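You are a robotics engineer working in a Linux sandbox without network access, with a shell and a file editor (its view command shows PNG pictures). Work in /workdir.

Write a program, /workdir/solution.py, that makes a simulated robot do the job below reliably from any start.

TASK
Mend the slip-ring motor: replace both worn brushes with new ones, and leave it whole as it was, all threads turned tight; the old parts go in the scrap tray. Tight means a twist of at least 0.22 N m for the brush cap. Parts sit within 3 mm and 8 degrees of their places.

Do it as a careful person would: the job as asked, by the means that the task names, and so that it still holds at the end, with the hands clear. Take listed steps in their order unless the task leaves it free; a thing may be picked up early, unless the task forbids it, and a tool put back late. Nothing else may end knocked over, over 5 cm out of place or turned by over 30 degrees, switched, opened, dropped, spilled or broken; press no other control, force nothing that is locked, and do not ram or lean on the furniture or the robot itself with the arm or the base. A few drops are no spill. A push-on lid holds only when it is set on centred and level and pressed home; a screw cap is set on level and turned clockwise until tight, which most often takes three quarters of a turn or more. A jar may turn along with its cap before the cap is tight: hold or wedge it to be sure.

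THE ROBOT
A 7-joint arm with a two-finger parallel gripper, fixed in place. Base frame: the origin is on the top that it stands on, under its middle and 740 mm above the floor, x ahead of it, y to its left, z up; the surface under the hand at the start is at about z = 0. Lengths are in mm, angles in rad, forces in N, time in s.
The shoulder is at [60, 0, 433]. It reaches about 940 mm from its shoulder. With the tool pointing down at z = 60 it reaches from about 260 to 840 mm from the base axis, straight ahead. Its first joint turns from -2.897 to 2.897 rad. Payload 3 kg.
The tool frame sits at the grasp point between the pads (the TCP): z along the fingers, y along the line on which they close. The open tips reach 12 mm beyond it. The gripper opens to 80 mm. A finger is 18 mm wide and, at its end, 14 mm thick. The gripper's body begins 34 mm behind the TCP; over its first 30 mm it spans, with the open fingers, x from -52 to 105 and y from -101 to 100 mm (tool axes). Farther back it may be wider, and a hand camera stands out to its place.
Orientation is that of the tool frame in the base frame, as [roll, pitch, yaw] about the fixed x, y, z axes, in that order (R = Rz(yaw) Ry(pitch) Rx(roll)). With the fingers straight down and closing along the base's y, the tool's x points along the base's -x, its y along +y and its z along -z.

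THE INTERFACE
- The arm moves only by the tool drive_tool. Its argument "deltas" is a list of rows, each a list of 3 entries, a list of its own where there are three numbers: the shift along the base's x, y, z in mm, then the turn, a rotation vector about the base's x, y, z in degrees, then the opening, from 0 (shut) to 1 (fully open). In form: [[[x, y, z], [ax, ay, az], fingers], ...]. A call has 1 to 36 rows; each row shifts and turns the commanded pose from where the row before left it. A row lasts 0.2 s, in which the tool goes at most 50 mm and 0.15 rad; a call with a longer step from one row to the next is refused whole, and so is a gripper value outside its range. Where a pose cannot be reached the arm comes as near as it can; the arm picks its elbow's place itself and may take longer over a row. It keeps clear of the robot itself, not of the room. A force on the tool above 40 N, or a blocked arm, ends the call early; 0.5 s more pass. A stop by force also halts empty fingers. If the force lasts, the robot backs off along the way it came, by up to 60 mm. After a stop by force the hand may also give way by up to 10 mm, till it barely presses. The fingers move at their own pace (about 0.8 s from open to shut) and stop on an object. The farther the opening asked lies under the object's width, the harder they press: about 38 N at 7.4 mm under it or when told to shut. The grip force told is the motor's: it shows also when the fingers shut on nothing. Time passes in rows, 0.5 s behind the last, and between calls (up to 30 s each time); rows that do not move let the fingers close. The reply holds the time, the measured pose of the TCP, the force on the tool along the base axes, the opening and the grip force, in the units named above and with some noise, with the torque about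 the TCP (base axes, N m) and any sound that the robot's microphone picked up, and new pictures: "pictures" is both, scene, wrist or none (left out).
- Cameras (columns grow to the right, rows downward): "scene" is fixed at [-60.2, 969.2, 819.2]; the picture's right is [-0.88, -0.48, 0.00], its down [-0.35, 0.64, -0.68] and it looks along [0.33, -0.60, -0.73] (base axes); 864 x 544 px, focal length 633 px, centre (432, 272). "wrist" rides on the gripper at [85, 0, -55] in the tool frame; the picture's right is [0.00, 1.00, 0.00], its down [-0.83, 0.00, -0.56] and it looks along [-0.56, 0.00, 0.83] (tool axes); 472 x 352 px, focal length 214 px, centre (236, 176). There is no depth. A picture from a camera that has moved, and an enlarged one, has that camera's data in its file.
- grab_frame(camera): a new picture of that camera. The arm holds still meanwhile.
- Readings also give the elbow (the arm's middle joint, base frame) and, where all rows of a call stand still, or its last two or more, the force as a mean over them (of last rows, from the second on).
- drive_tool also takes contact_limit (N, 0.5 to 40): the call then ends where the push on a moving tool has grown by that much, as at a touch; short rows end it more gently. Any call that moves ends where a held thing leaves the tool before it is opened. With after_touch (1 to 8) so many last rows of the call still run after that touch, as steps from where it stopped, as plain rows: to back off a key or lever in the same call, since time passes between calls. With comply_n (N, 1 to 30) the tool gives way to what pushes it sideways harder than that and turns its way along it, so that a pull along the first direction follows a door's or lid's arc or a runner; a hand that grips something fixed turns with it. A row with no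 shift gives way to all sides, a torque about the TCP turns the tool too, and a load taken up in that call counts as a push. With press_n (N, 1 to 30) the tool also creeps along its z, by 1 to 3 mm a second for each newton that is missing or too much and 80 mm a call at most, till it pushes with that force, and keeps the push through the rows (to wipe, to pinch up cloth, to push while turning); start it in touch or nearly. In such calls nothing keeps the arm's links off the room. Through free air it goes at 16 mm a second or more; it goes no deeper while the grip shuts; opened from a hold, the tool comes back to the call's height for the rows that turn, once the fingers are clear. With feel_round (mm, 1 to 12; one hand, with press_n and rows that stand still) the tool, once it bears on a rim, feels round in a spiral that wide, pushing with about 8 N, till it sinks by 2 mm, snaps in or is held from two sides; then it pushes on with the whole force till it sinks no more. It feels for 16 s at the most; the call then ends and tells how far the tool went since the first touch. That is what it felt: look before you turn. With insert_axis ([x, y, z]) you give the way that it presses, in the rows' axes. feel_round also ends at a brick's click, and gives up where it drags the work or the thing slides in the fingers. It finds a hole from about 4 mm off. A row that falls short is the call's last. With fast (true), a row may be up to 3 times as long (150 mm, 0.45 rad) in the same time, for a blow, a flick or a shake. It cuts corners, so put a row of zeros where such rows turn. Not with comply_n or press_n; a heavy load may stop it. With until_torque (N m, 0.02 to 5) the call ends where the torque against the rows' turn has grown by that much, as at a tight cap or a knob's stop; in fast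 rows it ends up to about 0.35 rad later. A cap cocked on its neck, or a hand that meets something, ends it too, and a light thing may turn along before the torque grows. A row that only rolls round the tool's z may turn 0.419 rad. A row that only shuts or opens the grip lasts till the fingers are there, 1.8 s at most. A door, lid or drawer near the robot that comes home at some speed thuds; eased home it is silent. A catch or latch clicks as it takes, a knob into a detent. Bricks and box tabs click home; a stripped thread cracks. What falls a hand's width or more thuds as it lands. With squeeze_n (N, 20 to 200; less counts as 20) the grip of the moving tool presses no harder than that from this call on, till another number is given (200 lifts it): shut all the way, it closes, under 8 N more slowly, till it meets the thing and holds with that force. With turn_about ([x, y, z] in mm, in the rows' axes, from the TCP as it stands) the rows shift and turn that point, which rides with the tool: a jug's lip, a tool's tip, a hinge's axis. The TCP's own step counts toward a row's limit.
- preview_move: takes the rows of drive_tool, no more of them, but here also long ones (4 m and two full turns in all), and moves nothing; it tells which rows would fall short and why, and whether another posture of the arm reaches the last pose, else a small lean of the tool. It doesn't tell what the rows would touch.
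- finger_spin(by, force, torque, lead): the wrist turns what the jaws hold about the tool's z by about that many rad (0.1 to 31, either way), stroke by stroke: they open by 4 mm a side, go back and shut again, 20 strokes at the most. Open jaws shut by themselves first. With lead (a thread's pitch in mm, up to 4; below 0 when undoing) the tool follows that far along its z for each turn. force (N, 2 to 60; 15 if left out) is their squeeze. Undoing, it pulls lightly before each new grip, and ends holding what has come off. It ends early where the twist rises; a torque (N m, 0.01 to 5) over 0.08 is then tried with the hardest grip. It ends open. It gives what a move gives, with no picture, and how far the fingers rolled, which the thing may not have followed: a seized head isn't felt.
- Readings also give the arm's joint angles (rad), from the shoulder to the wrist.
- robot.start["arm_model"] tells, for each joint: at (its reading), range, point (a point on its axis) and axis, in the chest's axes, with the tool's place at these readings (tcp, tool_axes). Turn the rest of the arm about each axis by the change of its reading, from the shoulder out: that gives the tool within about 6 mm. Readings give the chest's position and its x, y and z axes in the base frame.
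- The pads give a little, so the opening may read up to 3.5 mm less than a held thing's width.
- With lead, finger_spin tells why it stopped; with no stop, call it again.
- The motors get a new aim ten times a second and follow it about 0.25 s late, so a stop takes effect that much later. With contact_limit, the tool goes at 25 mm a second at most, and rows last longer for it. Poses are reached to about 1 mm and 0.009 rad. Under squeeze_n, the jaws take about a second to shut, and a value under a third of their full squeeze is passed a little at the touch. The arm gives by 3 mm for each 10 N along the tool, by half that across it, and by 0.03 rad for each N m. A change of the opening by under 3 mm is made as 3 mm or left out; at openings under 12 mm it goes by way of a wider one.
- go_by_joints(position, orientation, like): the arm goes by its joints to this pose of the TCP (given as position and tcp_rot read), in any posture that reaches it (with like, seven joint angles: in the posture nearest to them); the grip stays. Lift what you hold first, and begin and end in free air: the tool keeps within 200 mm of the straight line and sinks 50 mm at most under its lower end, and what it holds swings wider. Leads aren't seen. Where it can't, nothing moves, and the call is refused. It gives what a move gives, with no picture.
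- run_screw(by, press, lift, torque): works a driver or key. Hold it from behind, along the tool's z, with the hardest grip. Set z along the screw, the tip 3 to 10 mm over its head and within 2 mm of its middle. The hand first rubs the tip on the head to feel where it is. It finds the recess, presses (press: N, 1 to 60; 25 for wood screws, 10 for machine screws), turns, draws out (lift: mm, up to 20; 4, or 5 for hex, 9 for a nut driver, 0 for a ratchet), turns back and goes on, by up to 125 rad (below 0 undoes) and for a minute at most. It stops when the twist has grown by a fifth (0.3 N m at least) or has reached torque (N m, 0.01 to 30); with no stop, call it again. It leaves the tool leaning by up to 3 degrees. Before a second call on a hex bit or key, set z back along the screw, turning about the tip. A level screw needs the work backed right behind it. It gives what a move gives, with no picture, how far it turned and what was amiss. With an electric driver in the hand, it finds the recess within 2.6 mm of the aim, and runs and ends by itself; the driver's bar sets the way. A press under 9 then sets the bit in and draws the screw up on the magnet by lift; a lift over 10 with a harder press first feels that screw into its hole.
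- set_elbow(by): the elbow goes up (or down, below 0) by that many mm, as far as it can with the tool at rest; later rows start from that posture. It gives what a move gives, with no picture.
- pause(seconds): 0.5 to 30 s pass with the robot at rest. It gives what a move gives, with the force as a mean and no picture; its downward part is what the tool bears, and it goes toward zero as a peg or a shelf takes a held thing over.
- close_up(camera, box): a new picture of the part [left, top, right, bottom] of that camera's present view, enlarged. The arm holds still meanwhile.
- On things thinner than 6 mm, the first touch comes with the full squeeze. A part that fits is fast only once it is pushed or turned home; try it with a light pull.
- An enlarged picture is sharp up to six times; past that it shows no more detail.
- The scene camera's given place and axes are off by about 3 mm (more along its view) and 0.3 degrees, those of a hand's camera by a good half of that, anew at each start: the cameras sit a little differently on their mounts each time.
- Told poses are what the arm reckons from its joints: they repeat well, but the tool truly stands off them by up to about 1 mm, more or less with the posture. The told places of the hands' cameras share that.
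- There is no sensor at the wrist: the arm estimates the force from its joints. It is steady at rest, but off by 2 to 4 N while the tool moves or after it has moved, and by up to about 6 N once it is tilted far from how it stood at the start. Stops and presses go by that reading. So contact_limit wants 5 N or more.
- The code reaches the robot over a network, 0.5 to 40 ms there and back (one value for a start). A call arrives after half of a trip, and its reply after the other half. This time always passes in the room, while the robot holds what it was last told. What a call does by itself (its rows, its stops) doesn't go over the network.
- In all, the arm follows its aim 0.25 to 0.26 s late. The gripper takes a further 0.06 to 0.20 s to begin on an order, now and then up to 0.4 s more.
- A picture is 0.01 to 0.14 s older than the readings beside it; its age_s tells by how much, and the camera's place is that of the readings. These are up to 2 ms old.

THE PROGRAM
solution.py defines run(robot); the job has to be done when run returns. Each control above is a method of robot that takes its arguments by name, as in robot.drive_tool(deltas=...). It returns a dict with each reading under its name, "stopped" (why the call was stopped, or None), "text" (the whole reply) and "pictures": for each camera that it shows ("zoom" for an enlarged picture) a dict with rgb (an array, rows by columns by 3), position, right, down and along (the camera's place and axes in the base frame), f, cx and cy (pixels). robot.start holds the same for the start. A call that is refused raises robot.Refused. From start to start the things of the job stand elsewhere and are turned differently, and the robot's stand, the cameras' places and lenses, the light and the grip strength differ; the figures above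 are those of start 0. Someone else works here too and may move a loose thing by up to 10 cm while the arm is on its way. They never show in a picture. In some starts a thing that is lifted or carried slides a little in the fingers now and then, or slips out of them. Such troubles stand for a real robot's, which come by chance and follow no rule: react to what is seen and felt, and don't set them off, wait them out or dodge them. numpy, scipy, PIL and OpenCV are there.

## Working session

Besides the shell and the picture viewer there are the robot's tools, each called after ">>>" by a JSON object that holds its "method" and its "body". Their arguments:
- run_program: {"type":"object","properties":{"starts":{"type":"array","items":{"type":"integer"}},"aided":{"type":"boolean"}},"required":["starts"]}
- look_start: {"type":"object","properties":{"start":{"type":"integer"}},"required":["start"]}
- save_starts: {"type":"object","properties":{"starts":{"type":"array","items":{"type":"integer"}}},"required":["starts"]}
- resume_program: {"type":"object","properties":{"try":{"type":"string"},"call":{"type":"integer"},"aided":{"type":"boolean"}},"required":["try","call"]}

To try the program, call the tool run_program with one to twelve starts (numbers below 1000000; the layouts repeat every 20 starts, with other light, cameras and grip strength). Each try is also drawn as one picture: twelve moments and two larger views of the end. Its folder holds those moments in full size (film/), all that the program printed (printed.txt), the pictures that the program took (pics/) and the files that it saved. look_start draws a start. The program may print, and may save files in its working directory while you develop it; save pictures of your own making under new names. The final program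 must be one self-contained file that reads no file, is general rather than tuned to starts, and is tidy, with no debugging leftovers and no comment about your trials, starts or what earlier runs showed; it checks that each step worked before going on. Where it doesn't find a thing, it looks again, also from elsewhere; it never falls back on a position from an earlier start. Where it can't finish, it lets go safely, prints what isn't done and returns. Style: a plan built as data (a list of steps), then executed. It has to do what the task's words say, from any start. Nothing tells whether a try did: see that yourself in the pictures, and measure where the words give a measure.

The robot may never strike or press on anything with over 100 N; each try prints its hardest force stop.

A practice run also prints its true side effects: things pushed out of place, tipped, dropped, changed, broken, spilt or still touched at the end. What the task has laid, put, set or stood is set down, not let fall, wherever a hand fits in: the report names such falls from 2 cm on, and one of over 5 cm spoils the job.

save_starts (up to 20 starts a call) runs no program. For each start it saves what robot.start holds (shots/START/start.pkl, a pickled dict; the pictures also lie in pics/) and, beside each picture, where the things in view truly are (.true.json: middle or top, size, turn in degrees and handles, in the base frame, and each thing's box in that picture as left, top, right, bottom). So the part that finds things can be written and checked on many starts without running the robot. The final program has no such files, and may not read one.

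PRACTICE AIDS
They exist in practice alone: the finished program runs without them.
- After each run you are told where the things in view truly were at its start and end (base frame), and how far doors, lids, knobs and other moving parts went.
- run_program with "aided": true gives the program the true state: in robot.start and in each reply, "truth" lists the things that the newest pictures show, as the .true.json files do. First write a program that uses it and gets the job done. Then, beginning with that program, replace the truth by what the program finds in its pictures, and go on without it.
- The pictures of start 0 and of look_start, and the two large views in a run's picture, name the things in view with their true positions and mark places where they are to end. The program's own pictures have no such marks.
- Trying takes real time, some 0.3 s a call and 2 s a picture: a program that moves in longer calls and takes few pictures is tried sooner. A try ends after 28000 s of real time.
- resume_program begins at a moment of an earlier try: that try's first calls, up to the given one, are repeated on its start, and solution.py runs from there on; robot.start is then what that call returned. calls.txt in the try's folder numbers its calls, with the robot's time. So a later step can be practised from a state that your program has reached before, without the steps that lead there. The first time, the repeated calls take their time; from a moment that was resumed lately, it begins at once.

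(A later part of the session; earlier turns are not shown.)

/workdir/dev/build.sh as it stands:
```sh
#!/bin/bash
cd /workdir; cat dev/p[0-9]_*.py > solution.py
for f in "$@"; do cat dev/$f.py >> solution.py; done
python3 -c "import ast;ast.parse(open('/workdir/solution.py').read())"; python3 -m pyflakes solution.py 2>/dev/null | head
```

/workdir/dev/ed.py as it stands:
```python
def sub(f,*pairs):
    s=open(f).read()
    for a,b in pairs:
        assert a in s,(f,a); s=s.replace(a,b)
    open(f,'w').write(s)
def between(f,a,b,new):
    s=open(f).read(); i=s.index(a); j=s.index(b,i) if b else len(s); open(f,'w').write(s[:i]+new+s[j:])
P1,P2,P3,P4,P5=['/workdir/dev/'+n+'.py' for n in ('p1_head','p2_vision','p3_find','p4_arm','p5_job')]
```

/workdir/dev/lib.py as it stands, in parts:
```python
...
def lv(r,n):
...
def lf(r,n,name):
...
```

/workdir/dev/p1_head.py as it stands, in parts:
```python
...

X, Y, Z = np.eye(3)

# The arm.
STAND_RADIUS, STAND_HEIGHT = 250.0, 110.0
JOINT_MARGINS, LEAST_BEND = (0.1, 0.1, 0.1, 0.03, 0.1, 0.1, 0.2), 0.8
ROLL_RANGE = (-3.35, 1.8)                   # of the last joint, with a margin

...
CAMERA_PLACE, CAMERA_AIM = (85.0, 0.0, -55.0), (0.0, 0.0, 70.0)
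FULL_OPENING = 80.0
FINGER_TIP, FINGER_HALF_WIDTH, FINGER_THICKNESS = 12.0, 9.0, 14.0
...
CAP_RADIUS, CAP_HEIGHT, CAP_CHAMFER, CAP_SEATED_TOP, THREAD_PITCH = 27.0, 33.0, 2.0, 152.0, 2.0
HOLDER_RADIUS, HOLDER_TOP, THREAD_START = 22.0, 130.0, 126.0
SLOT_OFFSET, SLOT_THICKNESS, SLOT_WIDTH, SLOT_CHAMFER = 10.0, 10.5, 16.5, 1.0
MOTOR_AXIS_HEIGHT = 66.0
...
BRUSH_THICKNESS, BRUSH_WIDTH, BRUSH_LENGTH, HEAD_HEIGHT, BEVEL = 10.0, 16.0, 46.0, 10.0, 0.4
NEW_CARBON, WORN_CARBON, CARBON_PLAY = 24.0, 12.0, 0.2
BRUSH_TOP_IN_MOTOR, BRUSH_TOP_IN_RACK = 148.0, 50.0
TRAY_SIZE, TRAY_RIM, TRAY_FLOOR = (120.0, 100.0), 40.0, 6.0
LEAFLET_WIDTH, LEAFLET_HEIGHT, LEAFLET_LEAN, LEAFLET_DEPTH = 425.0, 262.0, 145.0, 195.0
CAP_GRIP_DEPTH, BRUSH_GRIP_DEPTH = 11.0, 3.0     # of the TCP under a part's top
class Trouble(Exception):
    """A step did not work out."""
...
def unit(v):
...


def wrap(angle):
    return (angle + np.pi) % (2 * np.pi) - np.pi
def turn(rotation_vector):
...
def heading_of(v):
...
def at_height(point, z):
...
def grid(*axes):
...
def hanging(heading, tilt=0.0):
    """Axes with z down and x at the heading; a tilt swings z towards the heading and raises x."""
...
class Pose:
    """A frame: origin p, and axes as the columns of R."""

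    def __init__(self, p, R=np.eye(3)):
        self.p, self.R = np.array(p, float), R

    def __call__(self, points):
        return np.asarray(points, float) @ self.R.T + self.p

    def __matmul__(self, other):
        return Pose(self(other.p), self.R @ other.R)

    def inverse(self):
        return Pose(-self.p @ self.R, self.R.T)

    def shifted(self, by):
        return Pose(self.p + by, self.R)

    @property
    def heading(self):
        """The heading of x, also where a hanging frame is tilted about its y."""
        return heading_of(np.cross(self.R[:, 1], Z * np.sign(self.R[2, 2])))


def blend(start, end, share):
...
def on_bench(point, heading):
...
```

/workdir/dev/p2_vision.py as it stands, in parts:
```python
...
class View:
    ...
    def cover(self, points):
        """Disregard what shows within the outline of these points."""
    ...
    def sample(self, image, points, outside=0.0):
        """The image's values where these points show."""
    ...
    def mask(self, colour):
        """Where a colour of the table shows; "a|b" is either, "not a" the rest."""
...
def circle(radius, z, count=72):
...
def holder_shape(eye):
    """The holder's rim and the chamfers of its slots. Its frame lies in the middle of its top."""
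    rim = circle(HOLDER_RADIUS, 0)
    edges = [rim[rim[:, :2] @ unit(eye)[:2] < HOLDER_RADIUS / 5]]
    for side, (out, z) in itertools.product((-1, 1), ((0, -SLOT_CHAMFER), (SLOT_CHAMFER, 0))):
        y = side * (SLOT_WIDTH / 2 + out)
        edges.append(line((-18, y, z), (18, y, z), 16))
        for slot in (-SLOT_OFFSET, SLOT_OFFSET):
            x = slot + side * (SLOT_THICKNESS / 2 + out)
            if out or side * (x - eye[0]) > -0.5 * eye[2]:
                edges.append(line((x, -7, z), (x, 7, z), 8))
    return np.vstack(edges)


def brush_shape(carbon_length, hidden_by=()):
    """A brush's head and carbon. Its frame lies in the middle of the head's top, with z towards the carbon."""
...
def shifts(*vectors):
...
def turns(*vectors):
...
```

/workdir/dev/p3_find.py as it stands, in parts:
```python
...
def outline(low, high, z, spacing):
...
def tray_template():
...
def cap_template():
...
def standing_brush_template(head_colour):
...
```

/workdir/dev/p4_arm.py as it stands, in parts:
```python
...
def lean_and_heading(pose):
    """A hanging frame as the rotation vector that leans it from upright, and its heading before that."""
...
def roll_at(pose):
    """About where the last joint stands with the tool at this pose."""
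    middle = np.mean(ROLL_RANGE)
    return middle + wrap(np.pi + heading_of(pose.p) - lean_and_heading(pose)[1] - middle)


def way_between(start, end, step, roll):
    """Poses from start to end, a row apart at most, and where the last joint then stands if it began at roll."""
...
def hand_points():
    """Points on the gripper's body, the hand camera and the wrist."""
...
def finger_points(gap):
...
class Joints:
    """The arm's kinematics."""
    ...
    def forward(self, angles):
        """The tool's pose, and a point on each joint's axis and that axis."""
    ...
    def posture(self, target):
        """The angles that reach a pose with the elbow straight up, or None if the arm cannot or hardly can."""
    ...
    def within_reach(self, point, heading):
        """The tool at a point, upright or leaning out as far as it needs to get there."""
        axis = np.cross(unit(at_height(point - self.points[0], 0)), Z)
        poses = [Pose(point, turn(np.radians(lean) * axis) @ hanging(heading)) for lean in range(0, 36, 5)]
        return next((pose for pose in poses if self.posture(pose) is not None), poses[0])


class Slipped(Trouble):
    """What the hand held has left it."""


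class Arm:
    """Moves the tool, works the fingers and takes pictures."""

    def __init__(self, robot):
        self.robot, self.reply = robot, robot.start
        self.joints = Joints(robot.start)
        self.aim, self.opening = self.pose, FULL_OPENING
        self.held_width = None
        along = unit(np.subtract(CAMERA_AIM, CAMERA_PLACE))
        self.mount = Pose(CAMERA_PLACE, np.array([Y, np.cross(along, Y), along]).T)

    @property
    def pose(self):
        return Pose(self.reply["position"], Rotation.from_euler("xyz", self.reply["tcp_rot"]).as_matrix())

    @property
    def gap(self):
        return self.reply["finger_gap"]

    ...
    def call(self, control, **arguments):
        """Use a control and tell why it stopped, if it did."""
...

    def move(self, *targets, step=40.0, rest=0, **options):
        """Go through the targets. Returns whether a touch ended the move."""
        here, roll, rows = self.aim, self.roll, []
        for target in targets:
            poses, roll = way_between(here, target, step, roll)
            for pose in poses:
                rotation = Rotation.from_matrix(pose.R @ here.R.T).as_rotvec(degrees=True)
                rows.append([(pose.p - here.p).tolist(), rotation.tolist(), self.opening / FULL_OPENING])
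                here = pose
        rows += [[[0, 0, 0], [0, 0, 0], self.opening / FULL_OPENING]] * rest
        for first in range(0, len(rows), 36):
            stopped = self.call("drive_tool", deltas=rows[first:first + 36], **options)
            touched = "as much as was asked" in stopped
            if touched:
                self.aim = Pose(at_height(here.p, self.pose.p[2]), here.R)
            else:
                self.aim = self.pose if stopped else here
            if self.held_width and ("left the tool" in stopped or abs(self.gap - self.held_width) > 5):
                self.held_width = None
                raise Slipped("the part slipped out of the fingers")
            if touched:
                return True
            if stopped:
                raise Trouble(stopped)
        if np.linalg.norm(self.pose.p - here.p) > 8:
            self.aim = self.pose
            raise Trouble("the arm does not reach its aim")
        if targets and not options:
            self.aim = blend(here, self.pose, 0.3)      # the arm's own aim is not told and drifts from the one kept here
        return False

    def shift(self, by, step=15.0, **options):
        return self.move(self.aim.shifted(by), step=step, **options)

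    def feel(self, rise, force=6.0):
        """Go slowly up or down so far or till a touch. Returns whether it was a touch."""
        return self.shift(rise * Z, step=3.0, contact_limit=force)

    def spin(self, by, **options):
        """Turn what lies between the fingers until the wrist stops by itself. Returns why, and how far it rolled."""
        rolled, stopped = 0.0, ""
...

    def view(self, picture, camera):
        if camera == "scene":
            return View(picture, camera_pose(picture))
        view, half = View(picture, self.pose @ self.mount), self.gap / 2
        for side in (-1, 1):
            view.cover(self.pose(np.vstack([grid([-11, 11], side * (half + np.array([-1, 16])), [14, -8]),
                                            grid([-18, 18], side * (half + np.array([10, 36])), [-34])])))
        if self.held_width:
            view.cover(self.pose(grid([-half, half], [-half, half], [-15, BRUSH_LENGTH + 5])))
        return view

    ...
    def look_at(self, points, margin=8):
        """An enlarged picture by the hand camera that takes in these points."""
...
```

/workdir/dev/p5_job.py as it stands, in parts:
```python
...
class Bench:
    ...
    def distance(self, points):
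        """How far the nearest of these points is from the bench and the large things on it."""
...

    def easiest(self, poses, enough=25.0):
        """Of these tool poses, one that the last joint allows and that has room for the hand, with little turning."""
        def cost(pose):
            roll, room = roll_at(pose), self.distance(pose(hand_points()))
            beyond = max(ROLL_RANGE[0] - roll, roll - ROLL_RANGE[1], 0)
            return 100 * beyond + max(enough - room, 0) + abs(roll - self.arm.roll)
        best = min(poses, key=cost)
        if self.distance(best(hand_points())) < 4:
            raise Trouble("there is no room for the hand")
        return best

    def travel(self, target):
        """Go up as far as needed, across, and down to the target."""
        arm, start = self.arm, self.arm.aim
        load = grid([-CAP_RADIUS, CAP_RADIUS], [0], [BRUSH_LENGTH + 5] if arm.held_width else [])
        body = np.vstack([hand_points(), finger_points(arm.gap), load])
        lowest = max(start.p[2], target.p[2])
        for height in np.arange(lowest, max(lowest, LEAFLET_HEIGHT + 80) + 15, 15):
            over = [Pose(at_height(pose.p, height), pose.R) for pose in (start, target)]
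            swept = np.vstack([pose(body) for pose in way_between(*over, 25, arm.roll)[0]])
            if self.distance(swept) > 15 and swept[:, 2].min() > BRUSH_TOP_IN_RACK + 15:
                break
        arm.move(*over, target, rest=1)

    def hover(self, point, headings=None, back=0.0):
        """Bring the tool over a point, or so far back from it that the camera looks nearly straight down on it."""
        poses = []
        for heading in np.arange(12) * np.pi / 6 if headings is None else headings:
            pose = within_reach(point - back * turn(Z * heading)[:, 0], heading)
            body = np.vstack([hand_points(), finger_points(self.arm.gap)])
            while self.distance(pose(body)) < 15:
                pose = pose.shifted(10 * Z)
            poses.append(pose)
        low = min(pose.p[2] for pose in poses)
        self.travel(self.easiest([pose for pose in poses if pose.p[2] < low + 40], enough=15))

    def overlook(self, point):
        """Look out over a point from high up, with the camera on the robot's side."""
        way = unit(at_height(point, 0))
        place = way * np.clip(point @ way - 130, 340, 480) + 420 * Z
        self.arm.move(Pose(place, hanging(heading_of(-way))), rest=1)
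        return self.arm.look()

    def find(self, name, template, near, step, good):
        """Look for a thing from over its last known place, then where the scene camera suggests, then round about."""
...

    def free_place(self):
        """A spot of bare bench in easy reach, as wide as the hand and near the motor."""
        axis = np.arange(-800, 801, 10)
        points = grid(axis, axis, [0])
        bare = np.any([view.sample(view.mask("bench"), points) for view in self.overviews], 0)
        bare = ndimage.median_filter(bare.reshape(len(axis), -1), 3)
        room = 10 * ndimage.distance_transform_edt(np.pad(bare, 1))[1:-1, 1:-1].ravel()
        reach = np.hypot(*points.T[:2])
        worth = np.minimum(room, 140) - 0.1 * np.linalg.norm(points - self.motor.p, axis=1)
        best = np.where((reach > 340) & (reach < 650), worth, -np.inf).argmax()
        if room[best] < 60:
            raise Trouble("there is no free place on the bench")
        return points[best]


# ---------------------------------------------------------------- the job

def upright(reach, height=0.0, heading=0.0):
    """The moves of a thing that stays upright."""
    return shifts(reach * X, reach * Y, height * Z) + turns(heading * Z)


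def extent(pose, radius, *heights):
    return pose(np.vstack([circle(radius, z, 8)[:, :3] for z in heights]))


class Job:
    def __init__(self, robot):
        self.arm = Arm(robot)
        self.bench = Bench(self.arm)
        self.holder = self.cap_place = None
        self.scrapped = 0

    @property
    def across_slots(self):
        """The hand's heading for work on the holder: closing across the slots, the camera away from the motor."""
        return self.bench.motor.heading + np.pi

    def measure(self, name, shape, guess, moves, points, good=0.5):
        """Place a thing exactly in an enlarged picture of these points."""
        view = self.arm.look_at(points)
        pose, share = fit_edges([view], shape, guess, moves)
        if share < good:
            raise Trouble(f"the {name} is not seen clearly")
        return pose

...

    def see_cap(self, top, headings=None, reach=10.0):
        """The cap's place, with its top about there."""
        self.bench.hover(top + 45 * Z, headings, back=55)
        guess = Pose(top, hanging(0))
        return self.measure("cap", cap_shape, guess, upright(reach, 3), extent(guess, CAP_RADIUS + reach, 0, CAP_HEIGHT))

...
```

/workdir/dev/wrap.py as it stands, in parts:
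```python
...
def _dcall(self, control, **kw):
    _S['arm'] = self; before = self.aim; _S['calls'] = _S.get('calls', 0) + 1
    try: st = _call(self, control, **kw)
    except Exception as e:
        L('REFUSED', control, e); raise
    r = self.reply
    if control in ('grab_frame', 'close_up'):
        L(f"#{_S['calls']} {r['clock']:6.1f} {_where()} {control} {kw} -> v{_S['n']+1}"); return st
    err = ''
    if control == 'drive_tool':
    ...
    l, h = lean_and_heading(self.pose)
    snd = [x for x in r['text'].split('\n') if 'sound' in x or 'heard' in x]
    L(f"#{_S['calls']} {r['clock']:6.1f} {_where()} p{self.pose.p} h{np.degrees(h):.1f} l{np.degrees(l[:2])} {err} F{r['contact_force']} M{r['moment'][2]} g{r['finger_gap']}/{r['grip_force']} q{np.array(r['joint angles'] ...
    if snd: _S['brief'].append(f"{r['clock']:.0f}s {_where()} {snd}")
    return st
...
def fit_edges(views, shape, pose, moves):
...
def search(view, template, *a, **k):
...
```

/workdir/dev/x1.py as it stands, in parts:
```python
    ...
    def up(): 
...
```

```bash
cd /workdir; cat > /tmp/e.py <<'E'
exec(open('dev/ed.py').read())
sub(P4,('''        poses = [Pose(point, turn(np.radians(lean) * axis) @ hanging(heading)) for lean in range(0, 36, 5)]
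''','''        poses = [Pose(point, turn(np.radians(lean) * axis) @ hanging(heading)) for lean in (0, 5, -5, 10, -10, 15, 20, 30)]
'''),('upright or leaning out as far','upright or leaning as far'))
between(P4,'class Arm:','    @property\n    def pose','''class Arm:
    """Moves the tool, works the fingers and takes pictures."""

    def __init__(self, robot):
        self.robot, self.reply, self.joints = robot, robot.start, Joints(robot.start)
        self.aim, self.opening = self.pose, FULL_OPENING
        self.load, self.held_width = NOTHING, None      # the outline of what is held, in tool axes
        along = unit(np.subtract(CAMERA_AIM, CAMERA_PLACE))
        self.mount = Pose(CAMERA_PLACE, np.array([Y, np.cross(along, Y), along]).T)

''')
between(P4,'    def move(self','    def view(self','''    def move(self, *targets, step=40.0, rest=0, **options):
        """Go through the targets. Returns whether a touch ended the move."""
        here, roll, rows = self.aim, self.roll, []
        for target in targets:
            poses, roll = way_between(here, target, step, roll)
            for pose in poses:
                rotation = Rotation.from_matrix(pose.R @ here.R.T).as_rotvec(degrees=True)
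                rows.append([(pose.p - here.p).tolist(), rotation.tolist(), self.opening / FULL_OPENING])
                here = pose
        rows += [[[0, 0, 0], [0, 0, 0], self.opening / FULL_OPENING]] * rest
        for first in range(0, len(rows), 36):
            stopped = self.call("drive_tool", deltas=rows[first:first + 36], **options)
            way = unit(here.p - self.aim.p + 1e-9)
            self.aim = self.pose if stopped else here
            if self.held_width and ("left the tool" in stopped or abs(self.gap - self.held_width) > 5):
                self.load, self.held_width = NOTHING, None
                raise Trouble("the part slipped out of the fingers")
            if "as much as was asked" in stopped:
                self.aim = here.shifted(way * ((self.pose.p - here.p) @ way))
                return True
            if stopped and "feel_round" not in options:
                raise Trouble(stopped)
        if np.linalg.norm(self.pose.p - self.aim.p) > 8:
            self.aim = self.pose
            raise Trouble("the arm does not reach its aim")
        if targets and not options:
            self.aim = blend(here, self.pose, 0.3)      # the arm's own aim is not told and drifts from the one kept here
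        return False

    def shift(self, by, step=15.0, **options):
        return self.move(self.aim.shifted(by), step=step, **options)

    def feel(self, by, force=6.0):
        """Shift slowly so far or till a touch. Returns whether it was a touch."""
        return self.shift(by, step=3.0, contact_limit=force)

    def straighten(self):
        """Bring the elbow back over the arm, from where the rows let it drift. The tool dips on the way."""
        angles, wanted = np.array(self.reply["joint angles"]), self.joints.posture(self.aim)
        if wanted is not None:
            heights = [self.joints.forward(angles + t * (wanted - angles))[0].p[2] for t in np.linspace(0, 1, 7)]
            if np.ptp(heights) > 6:
                self.shift(np.ptp(heights) * Z, step=30)
            orientation = Rotation.from_matrix(self.aim.R).as_euler("xyz")
            self.call("go_by_joints", position=self.aim.p.tolist(), orientation=orientation.tolist(), like=wanted.tolist())

    def spin(self, by, **options):
        """Turn what lies between the fingers until the wrist stops by itself. Returns why, and how far it rolled."""
        rolled, stopped = 0.0, ""
        while not stopped and abs(by - rolled) > 0.5:
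            stopped = self.call("finger_spin", by=by - rolled, lead=np.sign(by) * THREAD_PITCH, **options)
            rolled += np.sign(by) * max(abs(self.reply["fingers rolled"]), 0.5)
        self.aim = self.pose
        if "still held" not in stopped:
            self.opening, self.load, self.held_width = self.gap, NOTHING, None
        return stopped, abs(rolled)

    def open(self, gap):
        self.opening, self.load, self.held_width = min(gap, FULL_OPENING), NOTHING, None
        self.move(rest=3)

    def grip(self, outline, force=40.0):
        """Shut the fingers on a thing with this outline."""
        load = self.pose.inverse()(outline)
        self.opening = 0.0
        self.move(rest=3, squeeze_n=force)
        if not -7 < self.gap - np.ptp(load[:, 1]) < 5:
            raise Trouble(f"the fingers shut to {self.gap:.0f} mm on a part of {np.ptp(load[:, 1]):.0f} mm")
        self.load, self.held_width = load, self.gap

''')
sub(P4,('''            view.cover(self.pose(grid([-half, half], [-half, half], [-15, BRUSH_LENGTH + 5])))''','''            view.cover(self.pose(1.2 * self.load))'''),
('''class Slipped(Trouble):
    """What the hand held has left it."""


''',''))
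sub(P1,('X, Y, Z = np.eye(3)\n','X, Y, Z = np.eye(3)\nNOTHING = np.zeros((0, 3))\n'))
between(P5,'    def easiest','    def overlook','''    def easiest(self, poses, enough=25.0):
        """Of these tool poses, one that the arm reaches and that has room for the hand, with little turning."""
        def cost(pose):
            room = self.distance(pose(hand_points()))
            beyond = self.arm.joints.posture(pose) is None
            return 200 * (room < 4) + 100 * beyond + max(enough - room, 0) + abs(roll_at(pose) - self.arm.roll)
        best = min(poses, key=cost)
        if self.distance(best(hand_points())) < 4:
            raise Trouble("there is no room for the hand")
        return best

    def travel(self, target):
        """Go up as far as needed, across, and down to the target."""
        arm, start = self.arm, self.arm.aim
        body = np.vstack([hand_points(), finger_points(arm.gap), arm.load])
        lowest = max(start.p[2], target.p[2])
        for height in np.arange(lowest, max(lowest, LEAFLET_HEIGHT + 80) + 15, 15):
            over = [Pose(at_height(pose.p, height), pose.R) for pose in (start, target)]
            swept = np.vstack([pose(body) for pose in way_between(*over, 25, arm.roll)[0]])
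            if self.distance(swept) > 15 and swept[:, 2].min() > BRUSH_TOP_IN_RACK + 15:
                break
        if abs(arm.reply["joint angles"][2]) > ELBOW_DRIFT:
            arm.move(over.pop(0))
            arm.straighten()
        arm.move(*over, target, rest=1)

    def hover(self, point, headings=ALL_ROUND, back=0.0):
        """Bring the tool over a point, or so far back from it that the camera looks nearly straight down on it."""
        body = np.vstack([hand_points(), finger_points(self.arm.gap), self.arm.load])
        poses = []
        for heading in headings:
            pose = self.arm.joints.within_reach(point - back * turn(Z * heading)[:, 0], heading)
            while self.distance(pose(body)) < 15:
                pose = pose.shifted(10 * Z)
            poses.append(pose)
        low = min(pose.p[2] for pose in poses)
        self.travel(self.easiest([pose for pose in poses if pose.p[2] < low + 40], enough=15))

''')
between(P5,'    def free_place','# ---------------------------------------------------------------- the job','''    def free_place(self):
        """A spot of bare bench in easy reach, as wide as the hand and near the motor."""
        axis = np.arange(-800, 801, 10)
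        points = grid(axis, axis, [0])
        bare = np.any([view.sample(view.mask("bench"), points) for view in self.overviews], 0)
        bare = ndimage.median_filter(bare.reshape(len(axis), -1), 3)
        room = 10 * ndimage.distance_transform_edt(np.pad(bare, 1))[1:-1, 1:-1].ravel()
        reach = np.hypot(*(points - self.arm.joints.points[0]).T[:2])
        worth = np.minimum(room, 140) - 0.1 * np.linalg.norm(points - self.motor.p, axis=1)
        best = np.where((reach > 360) & (reach < 620), worth, -np.inf).argmax()
        if room[best] < 60:
            raise Trouble("there is no free place on the bench")
        return points[best]

    def pick(self, grasps, outline):
        """Grip a thing with this outline by the easiest of the grasps."""
        arm = self.arm
        grasp = self.easiest(grasps)
        way = grasp.R[:, 2]
        local = grasp.inverse()(outline)
        back = FINGER_TIP + 5 - local[:, 2].min()
        arm.open(np.ptp(local[:, 1]) * 1.25 + 11)
        self.travel(grasp.shifted(-(back + 12) * way))
        arm.move(grasp.shifted(-back * way), step=10)
        if arm.feel(back * way) and (grasp.p - arm.pose.p) @ way > 4:
            raise Trouble("the fingers do not pass the part")
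        arm.grip(outline)

    def put(self, spot, axes, above=30.0):
        """Set what is held down over a spot, with the tool's axes as the easiest of these, and draw back."""
        arm = self.arm
        poses = []
        for R in axes:
            load, fingers = arm.load @ R.T, finger_points(arm.gap) @ R.T
            poses.append(Pose(spot - at_height(load.mean(0), min(load[:, 2].min(), fingers[:, 2].min())), R))
        down = self.easiest(poses, enough=40)
        self.travel(down.shifted(above * Z))
        if not arm.feel(-(above + 8) * Z):
            raise Trouble("the part does not come to rest")
        if arm.pose.p[2] > down.p[2] + 18:
            raise Trouble("something is in the part's way")
        arm.open(arm.gap * 1.3 + 5)
        arm.shift(-45 * down.R[:, 2])


''')
sub(P1,('ROLL_RANGE = (-3.35, 1.8)                   # of the last joint, with a margin','ROLL_MIDDLE, ELBOW_DRIFT = -0.78, 0.6\nALL_ROUND = np.arange(12) * np.pi / 6'))
sub(P4,('''    middle = np.mean(ROLL_RANGE)
    return middle + wrap(np.pi + heading_of(pose.p) - lean_and_heading(pose)[1] - middle)''','''    return ROLL_MIDDLE + wrap(np.pi + heading_of(pose.p) - lean_and_heading(pose)[1] - ROLL_MIDDLE)'''),('np.mean(ROLL_RANGE)','ROLL_MIDDLE'))
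between(P5,'def extent','class Job','''def extent(pose, radius, *heights):
    return pose(np.vstack([circle(radius, z, 16)[:, :3] for z in heights]))


def cap_outline(cap):
    return extent(cap, CAP_RADIUS, 0, CAP_HEIGHT)


def brush_outline(brush):
    return brush(grid([-1, 1], [-1, 1], [0, 2]) * (BRUSH_THICKNESS, BRUSH_WIDTH, BRUSH_LENGTH) / 2)


''')
sub(P5,('self.holder = self.cap_place = None\n        self.scrapped = 0','self.holder = self.cap_place = self.cap_top = None\n        self.scrapped = 0'),
('''        view = self.arm.look_at(points)
        pose, share = fit_edges([view], shape, guess, moves)''','''        self.view = self.arm.look_at(points)
        pose, share = fit_edges([self.view], shape, guess, moves)'''))
between(P5,'    def see_cap',None,'''    def see_cap(self, top, headings=ALL_ROUND, reach=10.0):
        """The cap's place, with its top about there."""
        self.bench.hover(top + 45 * Z, headings, back=55)
        guess = Pose(top, hanging(0))
        return self.measure("cap", cap_shape, guess, upright(reach, 5), extent(guess, CAP_RADIUS + reach, 0, CAP_HEIGHT))

    def grip_cap(self, cap, headings):
        self.bench.pick([Pose(cap(CAP_GRIP_DEPTH * Z), hanging(heading)) for heading in headings], cap_outline(cap))

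    def take_cap_off(self):
        arm, bench = self.arm, self.bench
        cap = self.see_cap(bench.motor(CAP_SEATED_TOP * Z), [self.across_slots])
        self.cap_top = self.cap_top or cap
        bench.motor = on_bench(cap.p, bench.motor.heading)
        self.grip_cap(cap, [self.across_slots])
        stopped, _ = arm.spin(-26, force=30, torque=1.0)
        if "come off" not in stopped:
            raise Trouble("the cap does not come off")
        if arm.feel(10 * Z, 9):
            raise Trouble("the cap still holds")
        arm.shift(35 * Z)
        self.cap_place = bench.free_place()
        bench.put(self.cap_place, [hanging(heading) for heading in ALL_ROUND])

    def see_slots(self):
        """Place the holder exactly. Returns what stands in each slot: "new", "worn" or None."""
        bench = self.bench
        guess = bench.motor.shifted(HOLDER_TOP * Z)
        bench.hover(guess.p + 55 * Z, [self.across_slots], back=60)
        moves = upright(3, 2, 0.05 if self.holder else 0.3)
        self.holder = self.measure("holder", holder_shape, guess, moves, extent(guess, CAP_RADIUS, 0, 18), good=0.3)
        bench.motor = on_bench(self.holder.p, self.holder.heading)
        view, content = self.view, {}
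        for slot in SLOTS:
            top = self.seat(slot)(grid(np.linspace(-3, 3, 7), np.linspace(-6, 6, 7), [0]))
            level = view.sample(view.level, top)
            worn = view.sample(view.mask("rust"), top).mean() > 0.85 and level.std() < 0.12 * level.mean()
            content[slot] = "new" if view.sample(view.mask("brass"), top).mean() > 0.7 else "worn" if worn else None
        return content

    def seat(self, slot):
        """The frame of a brush that sits in a slot."""
        return Pose(self.holder([slot, 0, BRUSH_TOP_IN_MOTOR - HOLDER_TOP]), hanging(self.across_slots))

    def draw_brush(self, brush):
        """Take an upright brush by its head and draw it up. Returns its frame in tool axes."""
        arm = self.arm
        self.bench.pick([arm.joints.within_reach(brush(BRUSH_GRIP_DEPTH * Z), brush.heading)], brush_outline(brush))
        held = arm.pose.inverse() @ brush
        if arm.feel(32 * Z, 15):
            raise Trouble("the brush sticks")
        return held

    def step_aside(self, along):
        """Carry a brush off the motor, to the side away from the leaflet."""
        spot = self.bench.motor([along, 110, BRUSH_TOP_IN_MOTOR + BRUSH_LENGTH + 5])
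        self.bench.travel(self.arm.joints.within_reach(spot, self.across_slots))

    def scrap_brush(self, slot):
        arm, bench = self.arm, self.bench
        if self.see_slots()[slot] != "worn":
            raise Trouble("there is no worn brush in the slot")
        self.draw_brush(self.seat(slot))
        self.step_aside(0)
        self.step_aside(200)
        bench.tray = bench.find("scrap tray", tray_template(), bench.tray.p, 12, 0.85)
        side = np.sign(bench.tray.R[:, 0] @ bench.tray.p) * (1 if self.scrapped == 0 else -1)
        spot = bench.tray([18 * side, 0, TRAY_FLOOR])
        bench.put(spot, [arm.joints.within_reach(spot + BRUSH_LENGTH * Z, heading).R for heading in ALL_ROUND], above=45)
        self.scrapped += 1

    def see_new_brush(self):
        """A new brush that still stands in its rack."""
        arm, bench = self.arm, self.bench
        template = standing_brush_template("brass")
        near = search(bench.overviews[-1], template, bench.motor.p, 400, 6)[0][1].p
        top = at_height(bench.find("new brush", template, near, 5, 0.7).p, BRUSH_TOP_IN_RACK)
        bench.hover(top + 35 * Z, [self.across_slots, self.across_slots + np.pi], back=25)
        guess = Pose(top, hanging(arm.aim.heading))
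        shape = brush_shape(NEW_CARBON, [((-30, -30, 34), (30, 30, 50))])
        return self.measure("new brush", shape, guess, upright(6, 1.5, 0.3), extent(guess, 16, 0, 34))

    def see_held_brush(self, held):
        """How the brush lies in the fingers, seen against the bare bench."""
        self.step_aside(-40)
        tool, pads = self.arm.pose, [((-9, y, -9), (9, y + 5, 12)) for y in (-12.5, 7.5)]
        guess, (_, y, z) = tool @ held, tool.R.T
        moves = shifts(y, 8 * z) + turns(0.2 * y)
        brush = self.measure("held brush", brush_shape(NEW_CARBON, pads), guess, moves, extent(guess, 14, 0, 52))
        slid = np.linalg.norm(brush(BRUSH_LENGTH * Z) - guess(BRUSH_LENGTH * Z)) > 1.5
        return tool.inverse() @ brush if slid else held

    def insert_brush(self, slot, held):
        """Returns how far over its seat the brush came to a stop."""
        arm = self.arm
        depth = BRUSH_LENGTH - BRUSH_TOP_IN_MOTOR + HOLDER_TOP
        self.bench.travel(self.seat(slot).shifted((depth + 25) * Z) @ held.inverse())
        self.holder = self.measure("holder", holder_shape, self.holder, upright(1.5, 0, 0.01),
                                   extent(self.holder, CAP_RADIUS, 0), good=0.3)
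        seated = self.seat(slot) @ held.inverse()
        for gap in (14, 6):
            arm.move(seated.shifted((depth + gap) * Z), step=8)
        arm.feel(-(depth + 10) * Z, 9)
        if arm.pose.p[2] - seated.p[2] > depth - 6:
            arm.move(rest=5, press_n=10, feel_round=3)
        return arm.pose.p[2] - seated.p[2]

    def fit_brush(self, slot):
        arm = self.arm
        if slot == SLOTS[1] and self.see_slots()[slot]:
            raise Trouble("the slot is not empty")
        held = self.draw_brush(self.see_new_brush())
        for _ in range(3):
            held = self.see_held_brush(held)
            if self.insert_brush(slot, held) < 10:
                break
            arm.feel(20 * Z, 15)
        else:
            raise Trouble("the brush does not enter its slot")
        arm.open(BRUSH_WIDTH + 14)
        arm.shift(30 * Z)
        if self.see_slots()[slot] != "new":
            raise Trouble("the brush does not stand in its slot")

    def screw_cap_on(self):
        arm, bench = self.arm, self.bench
        rough = bench.find("cap", cap_template(), self.cap_place, 8, 0.8)
        cap = self.see_cap(at_height(rough.p, CAP_HEIGHT))
        cap = Pose(at_height(cap.p, CAP_HEIGHT), cap.R)
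        self.grip_cap(cap, arm.pose.heading + ALL_ROUND)
        held = arm.pose.inverse() @ Pose(cap.p, hanging(arm.pose.heading))
        arm.shift(30 * Z)
        start = Pose(self.holder((THREAD_START + CAP_HEIGHT - HOLDER_TOP) * Z), hanging(self.across_slots))
        bench.travel(start.shifted(45 * Z) @ held.inverse())
        tool = arm.pose
        x, y, z = tool.R.T
        cap = self.measure("cap", cap_shape, tool @ held, shifts(y, 8 * z) + turns(0.1 * y), cap_outline(tool @ held), good=0.3)
        on_thread = start @ held.inverse()
        arm.move(on_thread.shifted(28 * Z), step=10)
        arm.feel(-35 * Z)
        if abs(arm.pose.p[2] - on_thread.p[2]) > 3.5:
            raise Trouble("the cap does not sit on its thread")
        stopped, rolled = arm.spin(28, force=10, torque=0.35)
        if "torque" not in stopped or rolled < 12:
            raise Trouble("the cap does not come tight")
        arm.open(FULL_OPENING)
        arm.move(Pose(arm.aim.p, hanging(self.across_slots)))
        arm.grip(cap_outline(self.cap_top), force=27)
        arm.move(Pose(arm.aim.p, hanging(self.across_slots - 0.4)), rest=2)
        arm.open(FULL_OPENING)
        arm.shift(50 * Z)
        cap = self.see_cap(bench.motor(CAP_SEATED_TOP * Z), [self.across_slots], reach=3)
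        if np.linalg.norm(cap.p - self.cap_top.p) > 2:
            raise Trouble("the cap does not sit as it did")


PLAN = [
    ("survey the bench", Job.survey),
    ("take the cap off", Job.take_cap_off),
    ("scrap the first worn brush", Job.scrap_brush, SLOTS[0]),
    ("scrap the second worn brush", Job.scrap_brush, SLOTS[1]),
    ("fit the first new brush", Job.fit_brush, SLOTS[1]),
    ("fit the second new brush", Job.fit_brush, SLOTS[0]),
    ("screw the cap on", Job.screw_cap_on),
]


def run(robot):
    job = Job(robot)
    for name, step, *arguments in PLAN:
        try:
            step(job, *arguments)
        except Trouble as trouble:
            print(f"Not done: {name}: {trouble}")
            return
    print("Done.")
''')
sub(P1,('SLOT_OFFSET, SLOT_THICKNESS, SLOT_WIDTH, SLOT_CHAMFER = 10.0,','SLOTS, SLOT_THICKNESS, SLOT_WIDTH, SLOT_CHAMFER = (-10.0, 10.0),'),('130.0, 126.0','130.0, 124.5'))
sub(P2,('for slot in (-SLOT_OFFSET, SLOT_OFFSET):','for slot in SLOTS:'))
sub('dev/wrap.py',("(r['fingers rolled'], r['strokes'])","(r['fingers rolled'], r['strokes'])"),("np.array(r['joint angles'])[[0,2,6]]","np.array(r['joint angles'])[[1,2,6]]"))
E
python3 /tmp/e.py; dev/build.sh wrap; cat > /tmp/a.py <<'E'
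exec(open('dev/lib.py').read())
for d in sorted(glob.glob('runs/0[12][0-9]*')):
  for f in sorted(glob.glob(d+'/f*_holder_shape.pkl'),key=lambda s:int(s.split('/f')[1].split('_')[0])):
    n=int(f.split('/f')[1].split('_')[0]); v=lv(d,n)
    if 'see_holder' not in v.where: continue
    g,F,m,q=lf(d,n,'holder_shape'); out=[]
    for slot in SLOTS:
        top=Pose(F([slot,0,18]),F.R)(grid(np.linspace(-3, 3, 7), np.linspace(-6, 6, 7), [0])); l=v.sample(v.level,top)
        t=[x['name'][:4] for x in v.truth if 'brush' in x['name'] and 'centre' in x and np.linalg.norm(np.array(x['centre'])-F([slot,0,-5]))<5]
        out.append(f"{(t or ['--  '])[0]} rust {v.sample(v.mask('rust'),top).mean():.2f} brass {v.sample(v.mask('brass'),top).mean():.2f} cv {l.std()/l.mean():.2f}")
    print(d[5:],n,f'q{q:.2f}',*out,sep=' | ')
E
python3 /tmp/a.py
```

```text
018_start2 | 7 | q0.55 | worn rust 1.00 brass 0.00 cv 0.02 | worn rust 1.00 brass 0.00 cv 0.01
018_start2 | 9 | q0.69 | --   rust 0.67 brass 0.00 cv 0.45 | worn rust 1.00 brass 0.00 cv 0.02
018_start2 | 11 | q0.88 | --   rust 0.57 brass 0.00 cv 0.46 | --   rust 0.65 brass 0.00 cv 0.24
019_start2 | 7 | q0.56 | worn rust 1.00 brass 0.00 cv 0.02 | worn rust 1.00 brass 0.00 cv 0.01
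019_start2 | 9 | q0.72 | --   rust 0.65 brass 0.00 cv 0.40 | worn rust 1.00 brass 0.00 cv 0.01
019_start2 | 11 | q0.87 | --   rust 0.63 brass 0.00 cv 0.41 | --   rust 0.65 brass 0.00 cv 0.24
019_start2 | 19 | q0.48 | new  rust 0.00 brass 1.00 cv 0.02 | new  rust 0.00 brass 1.00 cv 0.01
019_start4 | 7 | q0.63 | worn rust 1.00 brass 0.00 cv 0.03 | worn rust 1.00 brass 0.00 cv 0.03
019_start4 | 9 | q0.73 | --   rust 0.71 brass 0.00 cv 0.46 | worn rust 1.00 brass 0.00 cv 0.04
019_start4 | 11 | q0.90 | --   rust 0.71 brass 0.00 cv 0.47 | --   rust 0.65 brass 0.00 cv 0.24
019_start5 | 7 | q0.60 | worn rust 1.00 brass 0.00 cv 0.04 | worn rust 1.00 brass 0.00 cv 0.03
019_start5 | 9 | q0.75 | --   rust 0.29 brass 0.00 cv 0.45 | worn rust 1.00 brass 0.00 cv 0.04
019_start5 | 11 | q0.93 | --   rust 0.47 brass 0.00 cv 0.48 | --   rust 0.69 brass 0.00 cv 0.31
019_start5 | 18 | q0.57 | new  rust 0.00 brass 1.00 cv 0.02 | new  rust 0.00 brass 1.00 cv 0.02
020_start2 | 7 | q0.56 | worn rust 1.00 brass 0.00 cv 0.01 | worn rust 1.00 brass 0.00 cv 0.01
020_start2 | 9 | q0.72 | --   rust 0.61 brass 0.00 cv 0.38 | worn rust 1.00 brass 0.00 cv 0.02
020_start2 | 11 | q0.91 | --   rust 0.61 brass 0.00 cv 0.39 | --   rust 0.69 brass 0.00 cv 0.27
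020_start2 | 20 | q0.55 | new  rust 0.00 brass 1.00 cv 0.03 | new  rust 0.00 brass 1.00 cv 0.02
020_start3 | 7 | q0.59 | worn rust 1.00 brass 0.00 cv 0.04 | worn rust 1.00 brass 0.00 cv 0.02
020_start3 | 9 | q0.73 | --   rust 0.53 brass 0.00 cv 0.52 | worn rust 1.00 brass 0.00 cv 0.02
020_start3 | 11 | q0.91 | --   rust 0.53 brass 0.00 cv 0.54 | --   rust 0.65 brass 0.00 cv 0.29
020_start3 | 20 | q0.62 | new  rust 0.00 brass 1.00 cv 0.02 | new  rust 0.00 brass 1.00 cv 0.01
020_start4 | 7 | q0.62 | worn rust 1.00 brass 0.00 cv 0.05 | worn rust 1.00 brass 0.00 cv 0.02
020_start5 | 7 | q0.59 | worn rust 1.00 brass 0.00 cv 0.03 | worn rust 1.00 brass 0.00 cv 0.03
020_start5 | 9 | q0.72 | --   rust 0.43 brass 0.00 cv 0.44 | worn rust 1.00 brass 0.00 cv 0.04
020_start5 | 11 | q0.91 | --   rust 0.37 brass 0.00 cv 0.47 | --   rust 0.69 brass 0.00 cv 0.32
020_start5 | 20 | q0.60 | new  rust 0.00 brass 1.00 cv 0.03 | new  rust 0.00 brass 1.00 cv 0.02
020_start6 | 7 | q0.61 | worn rust 1.00 brass 0.00 cv 0.04 | worn rust 1.00 brass 0.00 cv 0.02
020_start6 | 9 | q0.73 | --   rust 0.41 brass 0.00 cv 0.34 | worn rust 1.00 brass 0.00 cv 0.02
020_start6 | 11 | q0.89 | --   rust 0.39 brass 0.00 cv 0.40 | --   rust 0.61 brass 0.00 cv 0.36
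020_start6 | 20 | q0.63 | new  rust 0.00 brass 1.00 cv 0.03 | new  rust 0.00 brass 1.00 cv 0.02
020_start7 | 7 | q0.56 | worn rust 1.00 brass 0.00 cv 0.03 | worn rust 1.00 brass 0.00 cv 0.01
020_start7 | 9 | q0.73 | --   rust 0.53 brass 0.00 cv 0.52 | worn rust 1.00 brass 0.00 cv 0.01
020_start7 | 11 | q0.95 | --   rust 0.33 brass 0.00 cv 0.51 | --   rust 0.69 brass 0.00 cv 0.34
020_start7 | 20 | q0.61 | new  rust 0.00 brass 1.00 cv 0.02 | new  rust 0.00 brass 1.00 cv 0.01
020_start8 | 7 | q0.62 | worn rust 1.00 brass 0.00 cv 0.02 | worn rust 1.00 brass 0.00 cv 0.02
020_start8 | 9 | q0.74 | --   rust 0.57 brass 0.00 cv 0.46 | worn rust 1.00 brass 0.00 cv 0.03
020_start8 | 11 | q0.91 | --   rust 0.43 brass 0.00 cv 0.46 | --   rust 0.69 brass 0.00 cv 0.34
```

>>> {"method": "run_program", "body": {"starts": [0,1,10,11,12,13,14,15,16,17,18,19], "aided": true}}

```text
start 0: the program ran to its end; ended at 79 s after 13 calls; force stops 0; side effects: brush cap is still touched; picture: runs/022_start0/film.png
truly, at the start (base frame, mm): new brush middle [320.0, 232.0, 27.0], turned -90.0 degrees; new brush middle [320.0, 188.0, 27.0], turned -90.0 degrees; brush cap middle [310.0, 380.0, 135.0], turned -90.0 degrees; scrap tray top [280.0, 710.0, 6.0], turned -90.0 degrees; leaflet middle [502.0, 448.0, 133.0], turned -91.0 degrees
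truly, at the end (base frame, mm): new brush middle [320.0, 232.0, 27.0], turned -90.0 degrees; brush cap middle [310.0, 380.0, 140.0], turned 111.0 degrees; scrap tray top [280.0, 710.0, 6.0], turned -90.0 degrees; leaflet middle [502.0, 448.0, 133.0], turned -91.0 degrees; scrap tray middle [280.0, 710.0, 20.0], turned -90.0 degrees
Not done: take the cap off: the cap still holds
80s #13 take_cap_off: the cap still holds

start 1: the program ran to its end; ended at 339 s after 127 calls; force stops 0; side effects: none; picture: runs/022_start1/film.png
truly, at the start (base frame, mm): new brush middle [370.0, 282.0, 27.0], turned -90.0 degrees; new brush middle [370.0, 238.0, 27.0], turned -90.0 degrees; brush cap middle [360.0, 430.0, 135.0], turned -90.0 degrees; scrap tray top [330.0, 760.0, 6.0], turned -90.0 degrees
truly, at the end (base frame, mm): brush cap middle [360.0, 430.0, 135.0], turned 82.0 degrees; worn brush middle [332.0, 744.0, 29.0], turned 60.0 degrees; worn brush middle [320.0, 765.0, 11.0], turned -135.0 degrees; scrap tray top [331.0, 761.0, 6.0], turned -90.0 degrees; leaflet middle [620.0, 412.0, 133.0], turned -108.0 degrees; scrap tray middle [331.0, 761.0, 20.0], turned -90.0 degrees
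Done.

start 10: the program ran to its end; ended at 88 s after 16 calls; force stops 0; side effects: none; picture: runs/022_start10/film.png
truly, at the start (base frame, mm): new brush middle [320.0, 232.0, 27.0], turned -90.0 degrees; new brush middle [320.0, 188.0, 27.0], turned -90.0 degrees; brush cap middle [310.0, 380.0, 135.0], turned -90.0 degrees; scrap tray top [280.0, 710.0, 6.0], turned -90.0 degrees
truly, at the end (base frame, mm): new brush middle [320.0, 232.0, 27.0], turned -90.0 degrees; new brush middle [320.0, 188.0, 27.0], turned -90.0 degrees; brush cap middle [152.0, 351.0, 17.0], turned -147.0 degrees; worn brush middle [310.0, 390.0, 125.0], turned -90.0 degrees; worn brush middle [310.0, 370.0, 125.0], turned -90.0 degrees; scrap tray top [280.0, 710.0, 6.0], turned -90.0 degrees; scrap tray middle [280.0, 710.0, 20.0], turned -90.0 degrees; leaflet middle [560.0, 434.0, 133.0], turned -86.0 degrees
Not done: take the cap off: the part slipped out of the fingers
88s take_cap_off/put/travel ['heard: thud']
88s #16 take_cap_off/put/travel: the part slipped out of the fingers

start 11: the program ran to its end; ended at 310 s after 121 calls; force stops 0; side effects: none; picture: runs/022_start11/film.png
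truly, at the start (base frame, mm): new brush middle [370.0, 132.0, 27.0], turned -90.0 degrees; new brush middle [370.0, 88.0, 27.0], turned -90.0 degrees; brush cap middle [360.0, 280.0, 135.0], turned -90.0 degrees; scrap tray top [330.0, 610.0, 6.0], turned -90.0 degrees
truly, at the end (base frame, mm): brush cap middle [360.0, 280.0, 135.0], turned -134.0 degrees; worn brush middle [331.0, 590.0, 29.0], turned 60.0 degrees; worn brush middle [332.0, 626.0, 29.0], turned -120.0 degrees; scrap tray top [330.0, 610.0, 6.0], turned -90.0 degrees; leaflet middle [579.0, 372.0, 133.0], turned -96.0 degrees; scrap tray middle [330.0, 610.0, 20.0], turned -90.0 degrees
Done.

start 12: the program ran to its end; ended at 168 s after 59 calls; force stops 0; side effects: none; picture: runs/022_start12/film.png
truly, at the start (base frame, mm): new brush middle [320.0, 132.0, 27.0], turned -90.0 degrees; new brush middle [320.0, 88.0, 27.0], turned -90.0 degrees; brush cap middle [310.0, 280.0, 135.0], turned -90.0 degrees; scrap tray top [280.0, 610.0, 6.0], turned -90.0 degrees; leaflet middle [515.0, 372.0, 133.0], turned -100.0 degrees
truly, at the end (base frame, mm): new brush middle [320.0, 132.0, 27.0], turned -90.0 degrees; new brush middle [320.0, 88.0, 27.0], turned -90.0 degrees; brush cap middle [101.0, 360.0, 17.0], turned 90.0 degrees; worn brush middle [282.0, 590.0, 29.0], turned 60.0 degrees; worn brush middle [282.0, 626.0, 29.0], turned -120.0 degrees; scrap tray top [280.0, 610.0, 6.0], turned -90.0 degrees; leaflet middle [515.0, 372.0, 133.0], turned -100.0 degrees
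Not done: fit the first new brush: there is no room for the hand
168s #59 fit_brush/draw_brush/pick/easiest: there is no room for the hand

start 13: the program ran to its end; ended at 186 s after 66 calls; force stops 0; side effects: none; picture: runs/022_start13/film.png
truly, at the start (base frame, mm): new brush middle [699.0, -176.0, 27.0], turned -45.0 degrees; new brush middle [730.0, -207.0, 27.0], turned -45.0 degrees; brush cap middle [587.0, -78.0, 135.0], turned -45.0 degrees; scrap tray top [332.0, 134.0, 6.0], turned -45.0 degrees
truly, at the end (base frame, mm): new brush middle [699.0, -175.0, 27.0], turned -45.0 degrees; new brush middle [730.0, -207.0, 27.0], turned -45.0 degrees; brush cap middle [550.0, -240.0, 17.0], turned 90.0 degrees; worn brush middle [320.0, 145.0, 29.0], turned 0.0 degrees; worn brush middle [346.0, 120.0, 29.0], turned 0.0 degrees; scrap tray top [332.0, 134.0, 6.0], turned -45.0 degrees; leaflet middle [806.0, 21.0, 133.0], turned -29.0 degrees
Not done: fit the first new brush: the part slipped out of the fingers
186s #66 fit_brush/draw_brush/feel/shift: the part slipped out of the fingers

start 14: the program ran to its end; ended at 175 s after 66 calls; force stops 0; side effects: none; picture: runs/022_start14/film.png
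truly, at the start (base frame, mm): new brush middle [370.0, 182.0, 27.0], turned -90.0 degrees; new brush middle [370.0, 138.0, 27.0], turned -90.0 degrees; brush cap middle [360.0, 330.0, 135.0], turned -90.0 degrees; scrap tray top [330.0, 660.0, 6.0], turned -90.0 degrees; leaflet middle [627.0, 273.0, 133.0], turned -81.0 degrees
truly, at the end (base frame, mm): new brush middle [324.0, 218.0, 24.0], turned -92.0 degrees; new brush middle [370.0, 138.0, 27.0], turned -90.0 degrees; brush cap middle [160.0, 350.0, 17.0], turned 58.0 degrees; worn brush middle [331.0, 643.0, 29.0], turned 60.0 degrees; worn brush middle [331.0, 677.0, 29.0], turned -120.0 degrees; scrap tray top [330.0, 660.0, 6.0], turned -90.0 degrees; leaflet middle [627.0, 273.0, 133.0], turned -81.0 degrees
Not done: fit the first new brush: the part slipped out of the fingers
175s fit_brush/see_held_brush/step_aside/travel ['heard: thud']
175s #66 fit_brush/see_held_brush/step_aside/travel: the part slipped out of the fingers

start 15: the program ran to its end; ended at 327 s after 128 calls; force stops 0; side effects: none; picture: runs/022_start15/film.png
truly, at the start (base frame, mm): new brush middle [370.0, 132.0, 27.0], turned -90.0 degrees; new brush middle [370.0, 88.0, 27.0], turned -90.0 degrees; brush cap middle [360.0, 280.0, 135.0], turned -90.0 degrees; scrap tray top [330.0, 610.0, 6.0], turned -90.0 degrees; scrap tray middle [330.0, 610.0, 20.0], turned -90.0 degrees
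truly, at the end (base frame, mm): brush cap middle [360.0, 280.0, 135.0], turned 21.0 degrees; worn brush middle [331.0, 592.0, 29.0], turned 60.0 degrees; worn brush middle [331.0, 628.0, 29.0], turned -120.0 degrees; scrap tray top [330.0, 610.0, 6.0], turned -90.0 degrees; leaflet middle [599.0, 164.0, 133.0], turned -91.0 degrees; scrap tray middle [330.0, 610.0, 20.0], turned -90.0 degrees
Done.

start 16: the program ran to its end; ended at 168 s after 59 calls; force stops 0; side effects: none; picture: runs/022_start16/film.png
truly, at the start (base frame, mm): new brush middle [182.0, -270.0, 27.0], turned 180.0 degrees; new brush middle [138.0, -270.0, 27.0], turned 180.0 degrees; brush cap middle [330.0, -260.0, 135.0], turned 180.0 degrees; scrap tray top [660.0, -230.0, 6.0], turned 180.0 degrees; leaflet middle [228.0, -453.0, 133.0], turned 176.0 degrees
truly, at the end (base frame, mm): new brush middle [182.0, -270.0, 27.0], turned 180.0 degrees; new brush middle [138.0, -270.0, 27.0], turned 180.0 degrees; brush cap middle [419.0, -50.0, 17.0], turned 0.0 degrees; worn brush middle [641.0, -232.0, 29.0], turned -30.0 degrees; worn brush middle [678.0, -231.0, 29.0], turned 150.0 degrees; scrap tray top [660.0, -230.0, 6.0], turned 180.0 degrees; leaflet middle [228.0, -453.0, 133.0], turned 176.0 degrees
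Not done: fit the first new brush: there is no room for the hand
168s #59 fit_brush/draw_brush/pick/easiest: there is no room for the hand

start 17: the program ran to its end; ended at 319 s after 127 calls; force stops 0; side effects: none; picture: runs/022_start17/film.png
truly, at the start (base frame, mm): new brush middle [370.0, 132.0, 27.0], turned -90.0 degrees; new brush middle [370.0, 88.0, 27.0], turned -90.0 degrees; brush cap middle [360.0, 280.0, 135.0], turned -90.0 degrees; scrap tray top [330.0, 610.0, 6.0], turned -90.0 degrees; leaflet middle [643.0, 229.0, 133.0], turned -92.0 degrees
truly, at the end (base frame, mm): brush cap middle [360.0, 280.0, 135.0], turned -133.0 degrees; worn brush middle [331.0, 591.0, 29.0], turned 60.0 degrees; worn brush middle [330.0, 627.0, 29.0], turned -120.0 degrees; scrap tray top [330.0, 610.0, 6.0], turned -90.0 degrees; leaflet middle [643.0, 229.0, 133.0], turned -92.0 degrees; scrap tray middle [330.0, 610.0, 20.0], turned -90.0 degrees
Done.

start 18: the program ran to its end; ended at 139 s after 39 calls; force stops 0; side effects: brush worn2 is still touched; picture: runs/022_start18/film.png
truly, at the start (base frame, mm): new brush middle [82.0, -320.0, 27.0], turned 180.0 degrees; new brush middle [38.0, -320.0, 27.0], turned 180.0 degrees; brush cap middle [230.0, -310.0, 135.0], turned 180.0 degrees; scrap tray top [560.0, -280.0, 6.0], turned 180.0 degrees; leaflet middle [292.0, -543.0, 133.0], turned -179.0 degrees
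truly, at the end (base frame, mm): new brush middle [82.0, -320.0, 27.0], turned 180.0 degrees; new brush middle [38.0, -320.0, 27.0], turned 180.0 degrees; brush cap middle [410.0, -110.0, 17.0], turned 180.0 degrees; worn brush middle [240.0, -310.0, 125.0], turned 180.0 degrees; worn brush middle [430.0, -201.0, 278.0], turned 180.0 degrees; scrap tray top [560.0, -280.0, 6.0], turned 180.0 degrees; scrap tray middle [560.0, -280.0, 20.0], turned 180.0 degrees; leaflet middle [292.0, -543.0, 133.0], turned -179.0 degrees
(), like=wanted.tolist())
    ~~~~~~~~~^^^^^^^^^^^^^^^^^^^^^^^^^^^^^^^^^^^^^^^^^^^^^^^^^^^^^^^^^^^^^^^^^^^^^^^^^^^^^^^^^^^^^^^^^^^^^^^^^^^^^^
  File "solution.py", line 1044, in _dcall
    try: st = _call(self, control, **kw)
              ~~~~~^^^^^^^^^^^^^^^^^^^^^
  File "solution.py", line 542, in call
    reply = getattr(self.robot, control)(**arguments)
           ~~~~~~~~~~~~^^
Refused: it found no way there; nothing moved

start 19: the program ran to its end; ended at 172 s after 61 calls; force stops 0; side effects: none; picture: runs/022_start19/film.png
truly, at the start (base frame, mm): new brush middle [182.0, -270.0, 27.0], turned 180.0 degrees; new brush middle [138.0, -270.0, 27.0], turned 180.0 degrees; brush cap middle [330.0, -260.0, 135.0], turned 180.0 degrees; scrap tray top [660.0, -230.0, 6.0], turned 180.0 degrees; leaflet middle [443.0, -498.0, 133.0], turned -162.0 degrees
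truly, at the end (base frame, mm): new brush middle [182.0, -270.0, 27.0], turned 180.0 degrees; new brush middle [138.0, -270.0, 27.0], turned 180.0 degrees; brush cap middle [420.0, -50.0, 17.0], turned 0.0 degrees; worn brush middle [643.0, -231.0, 29.0], turned -30.0 degrees; worn brush middle [677.0, -230.0, 29.0], turned 60.0 degrees; scrap tray top [660.0, -230.0, 6.0], turned 180.0 degrees; leaflet middle [443.0, -498.0, 133.0], turned -162.0 degrees
Not done: fit the first new brush: there is no room for the hand
172s #61 fit_brush/draw_brush/pick/easiest: there is no room for the hand
```

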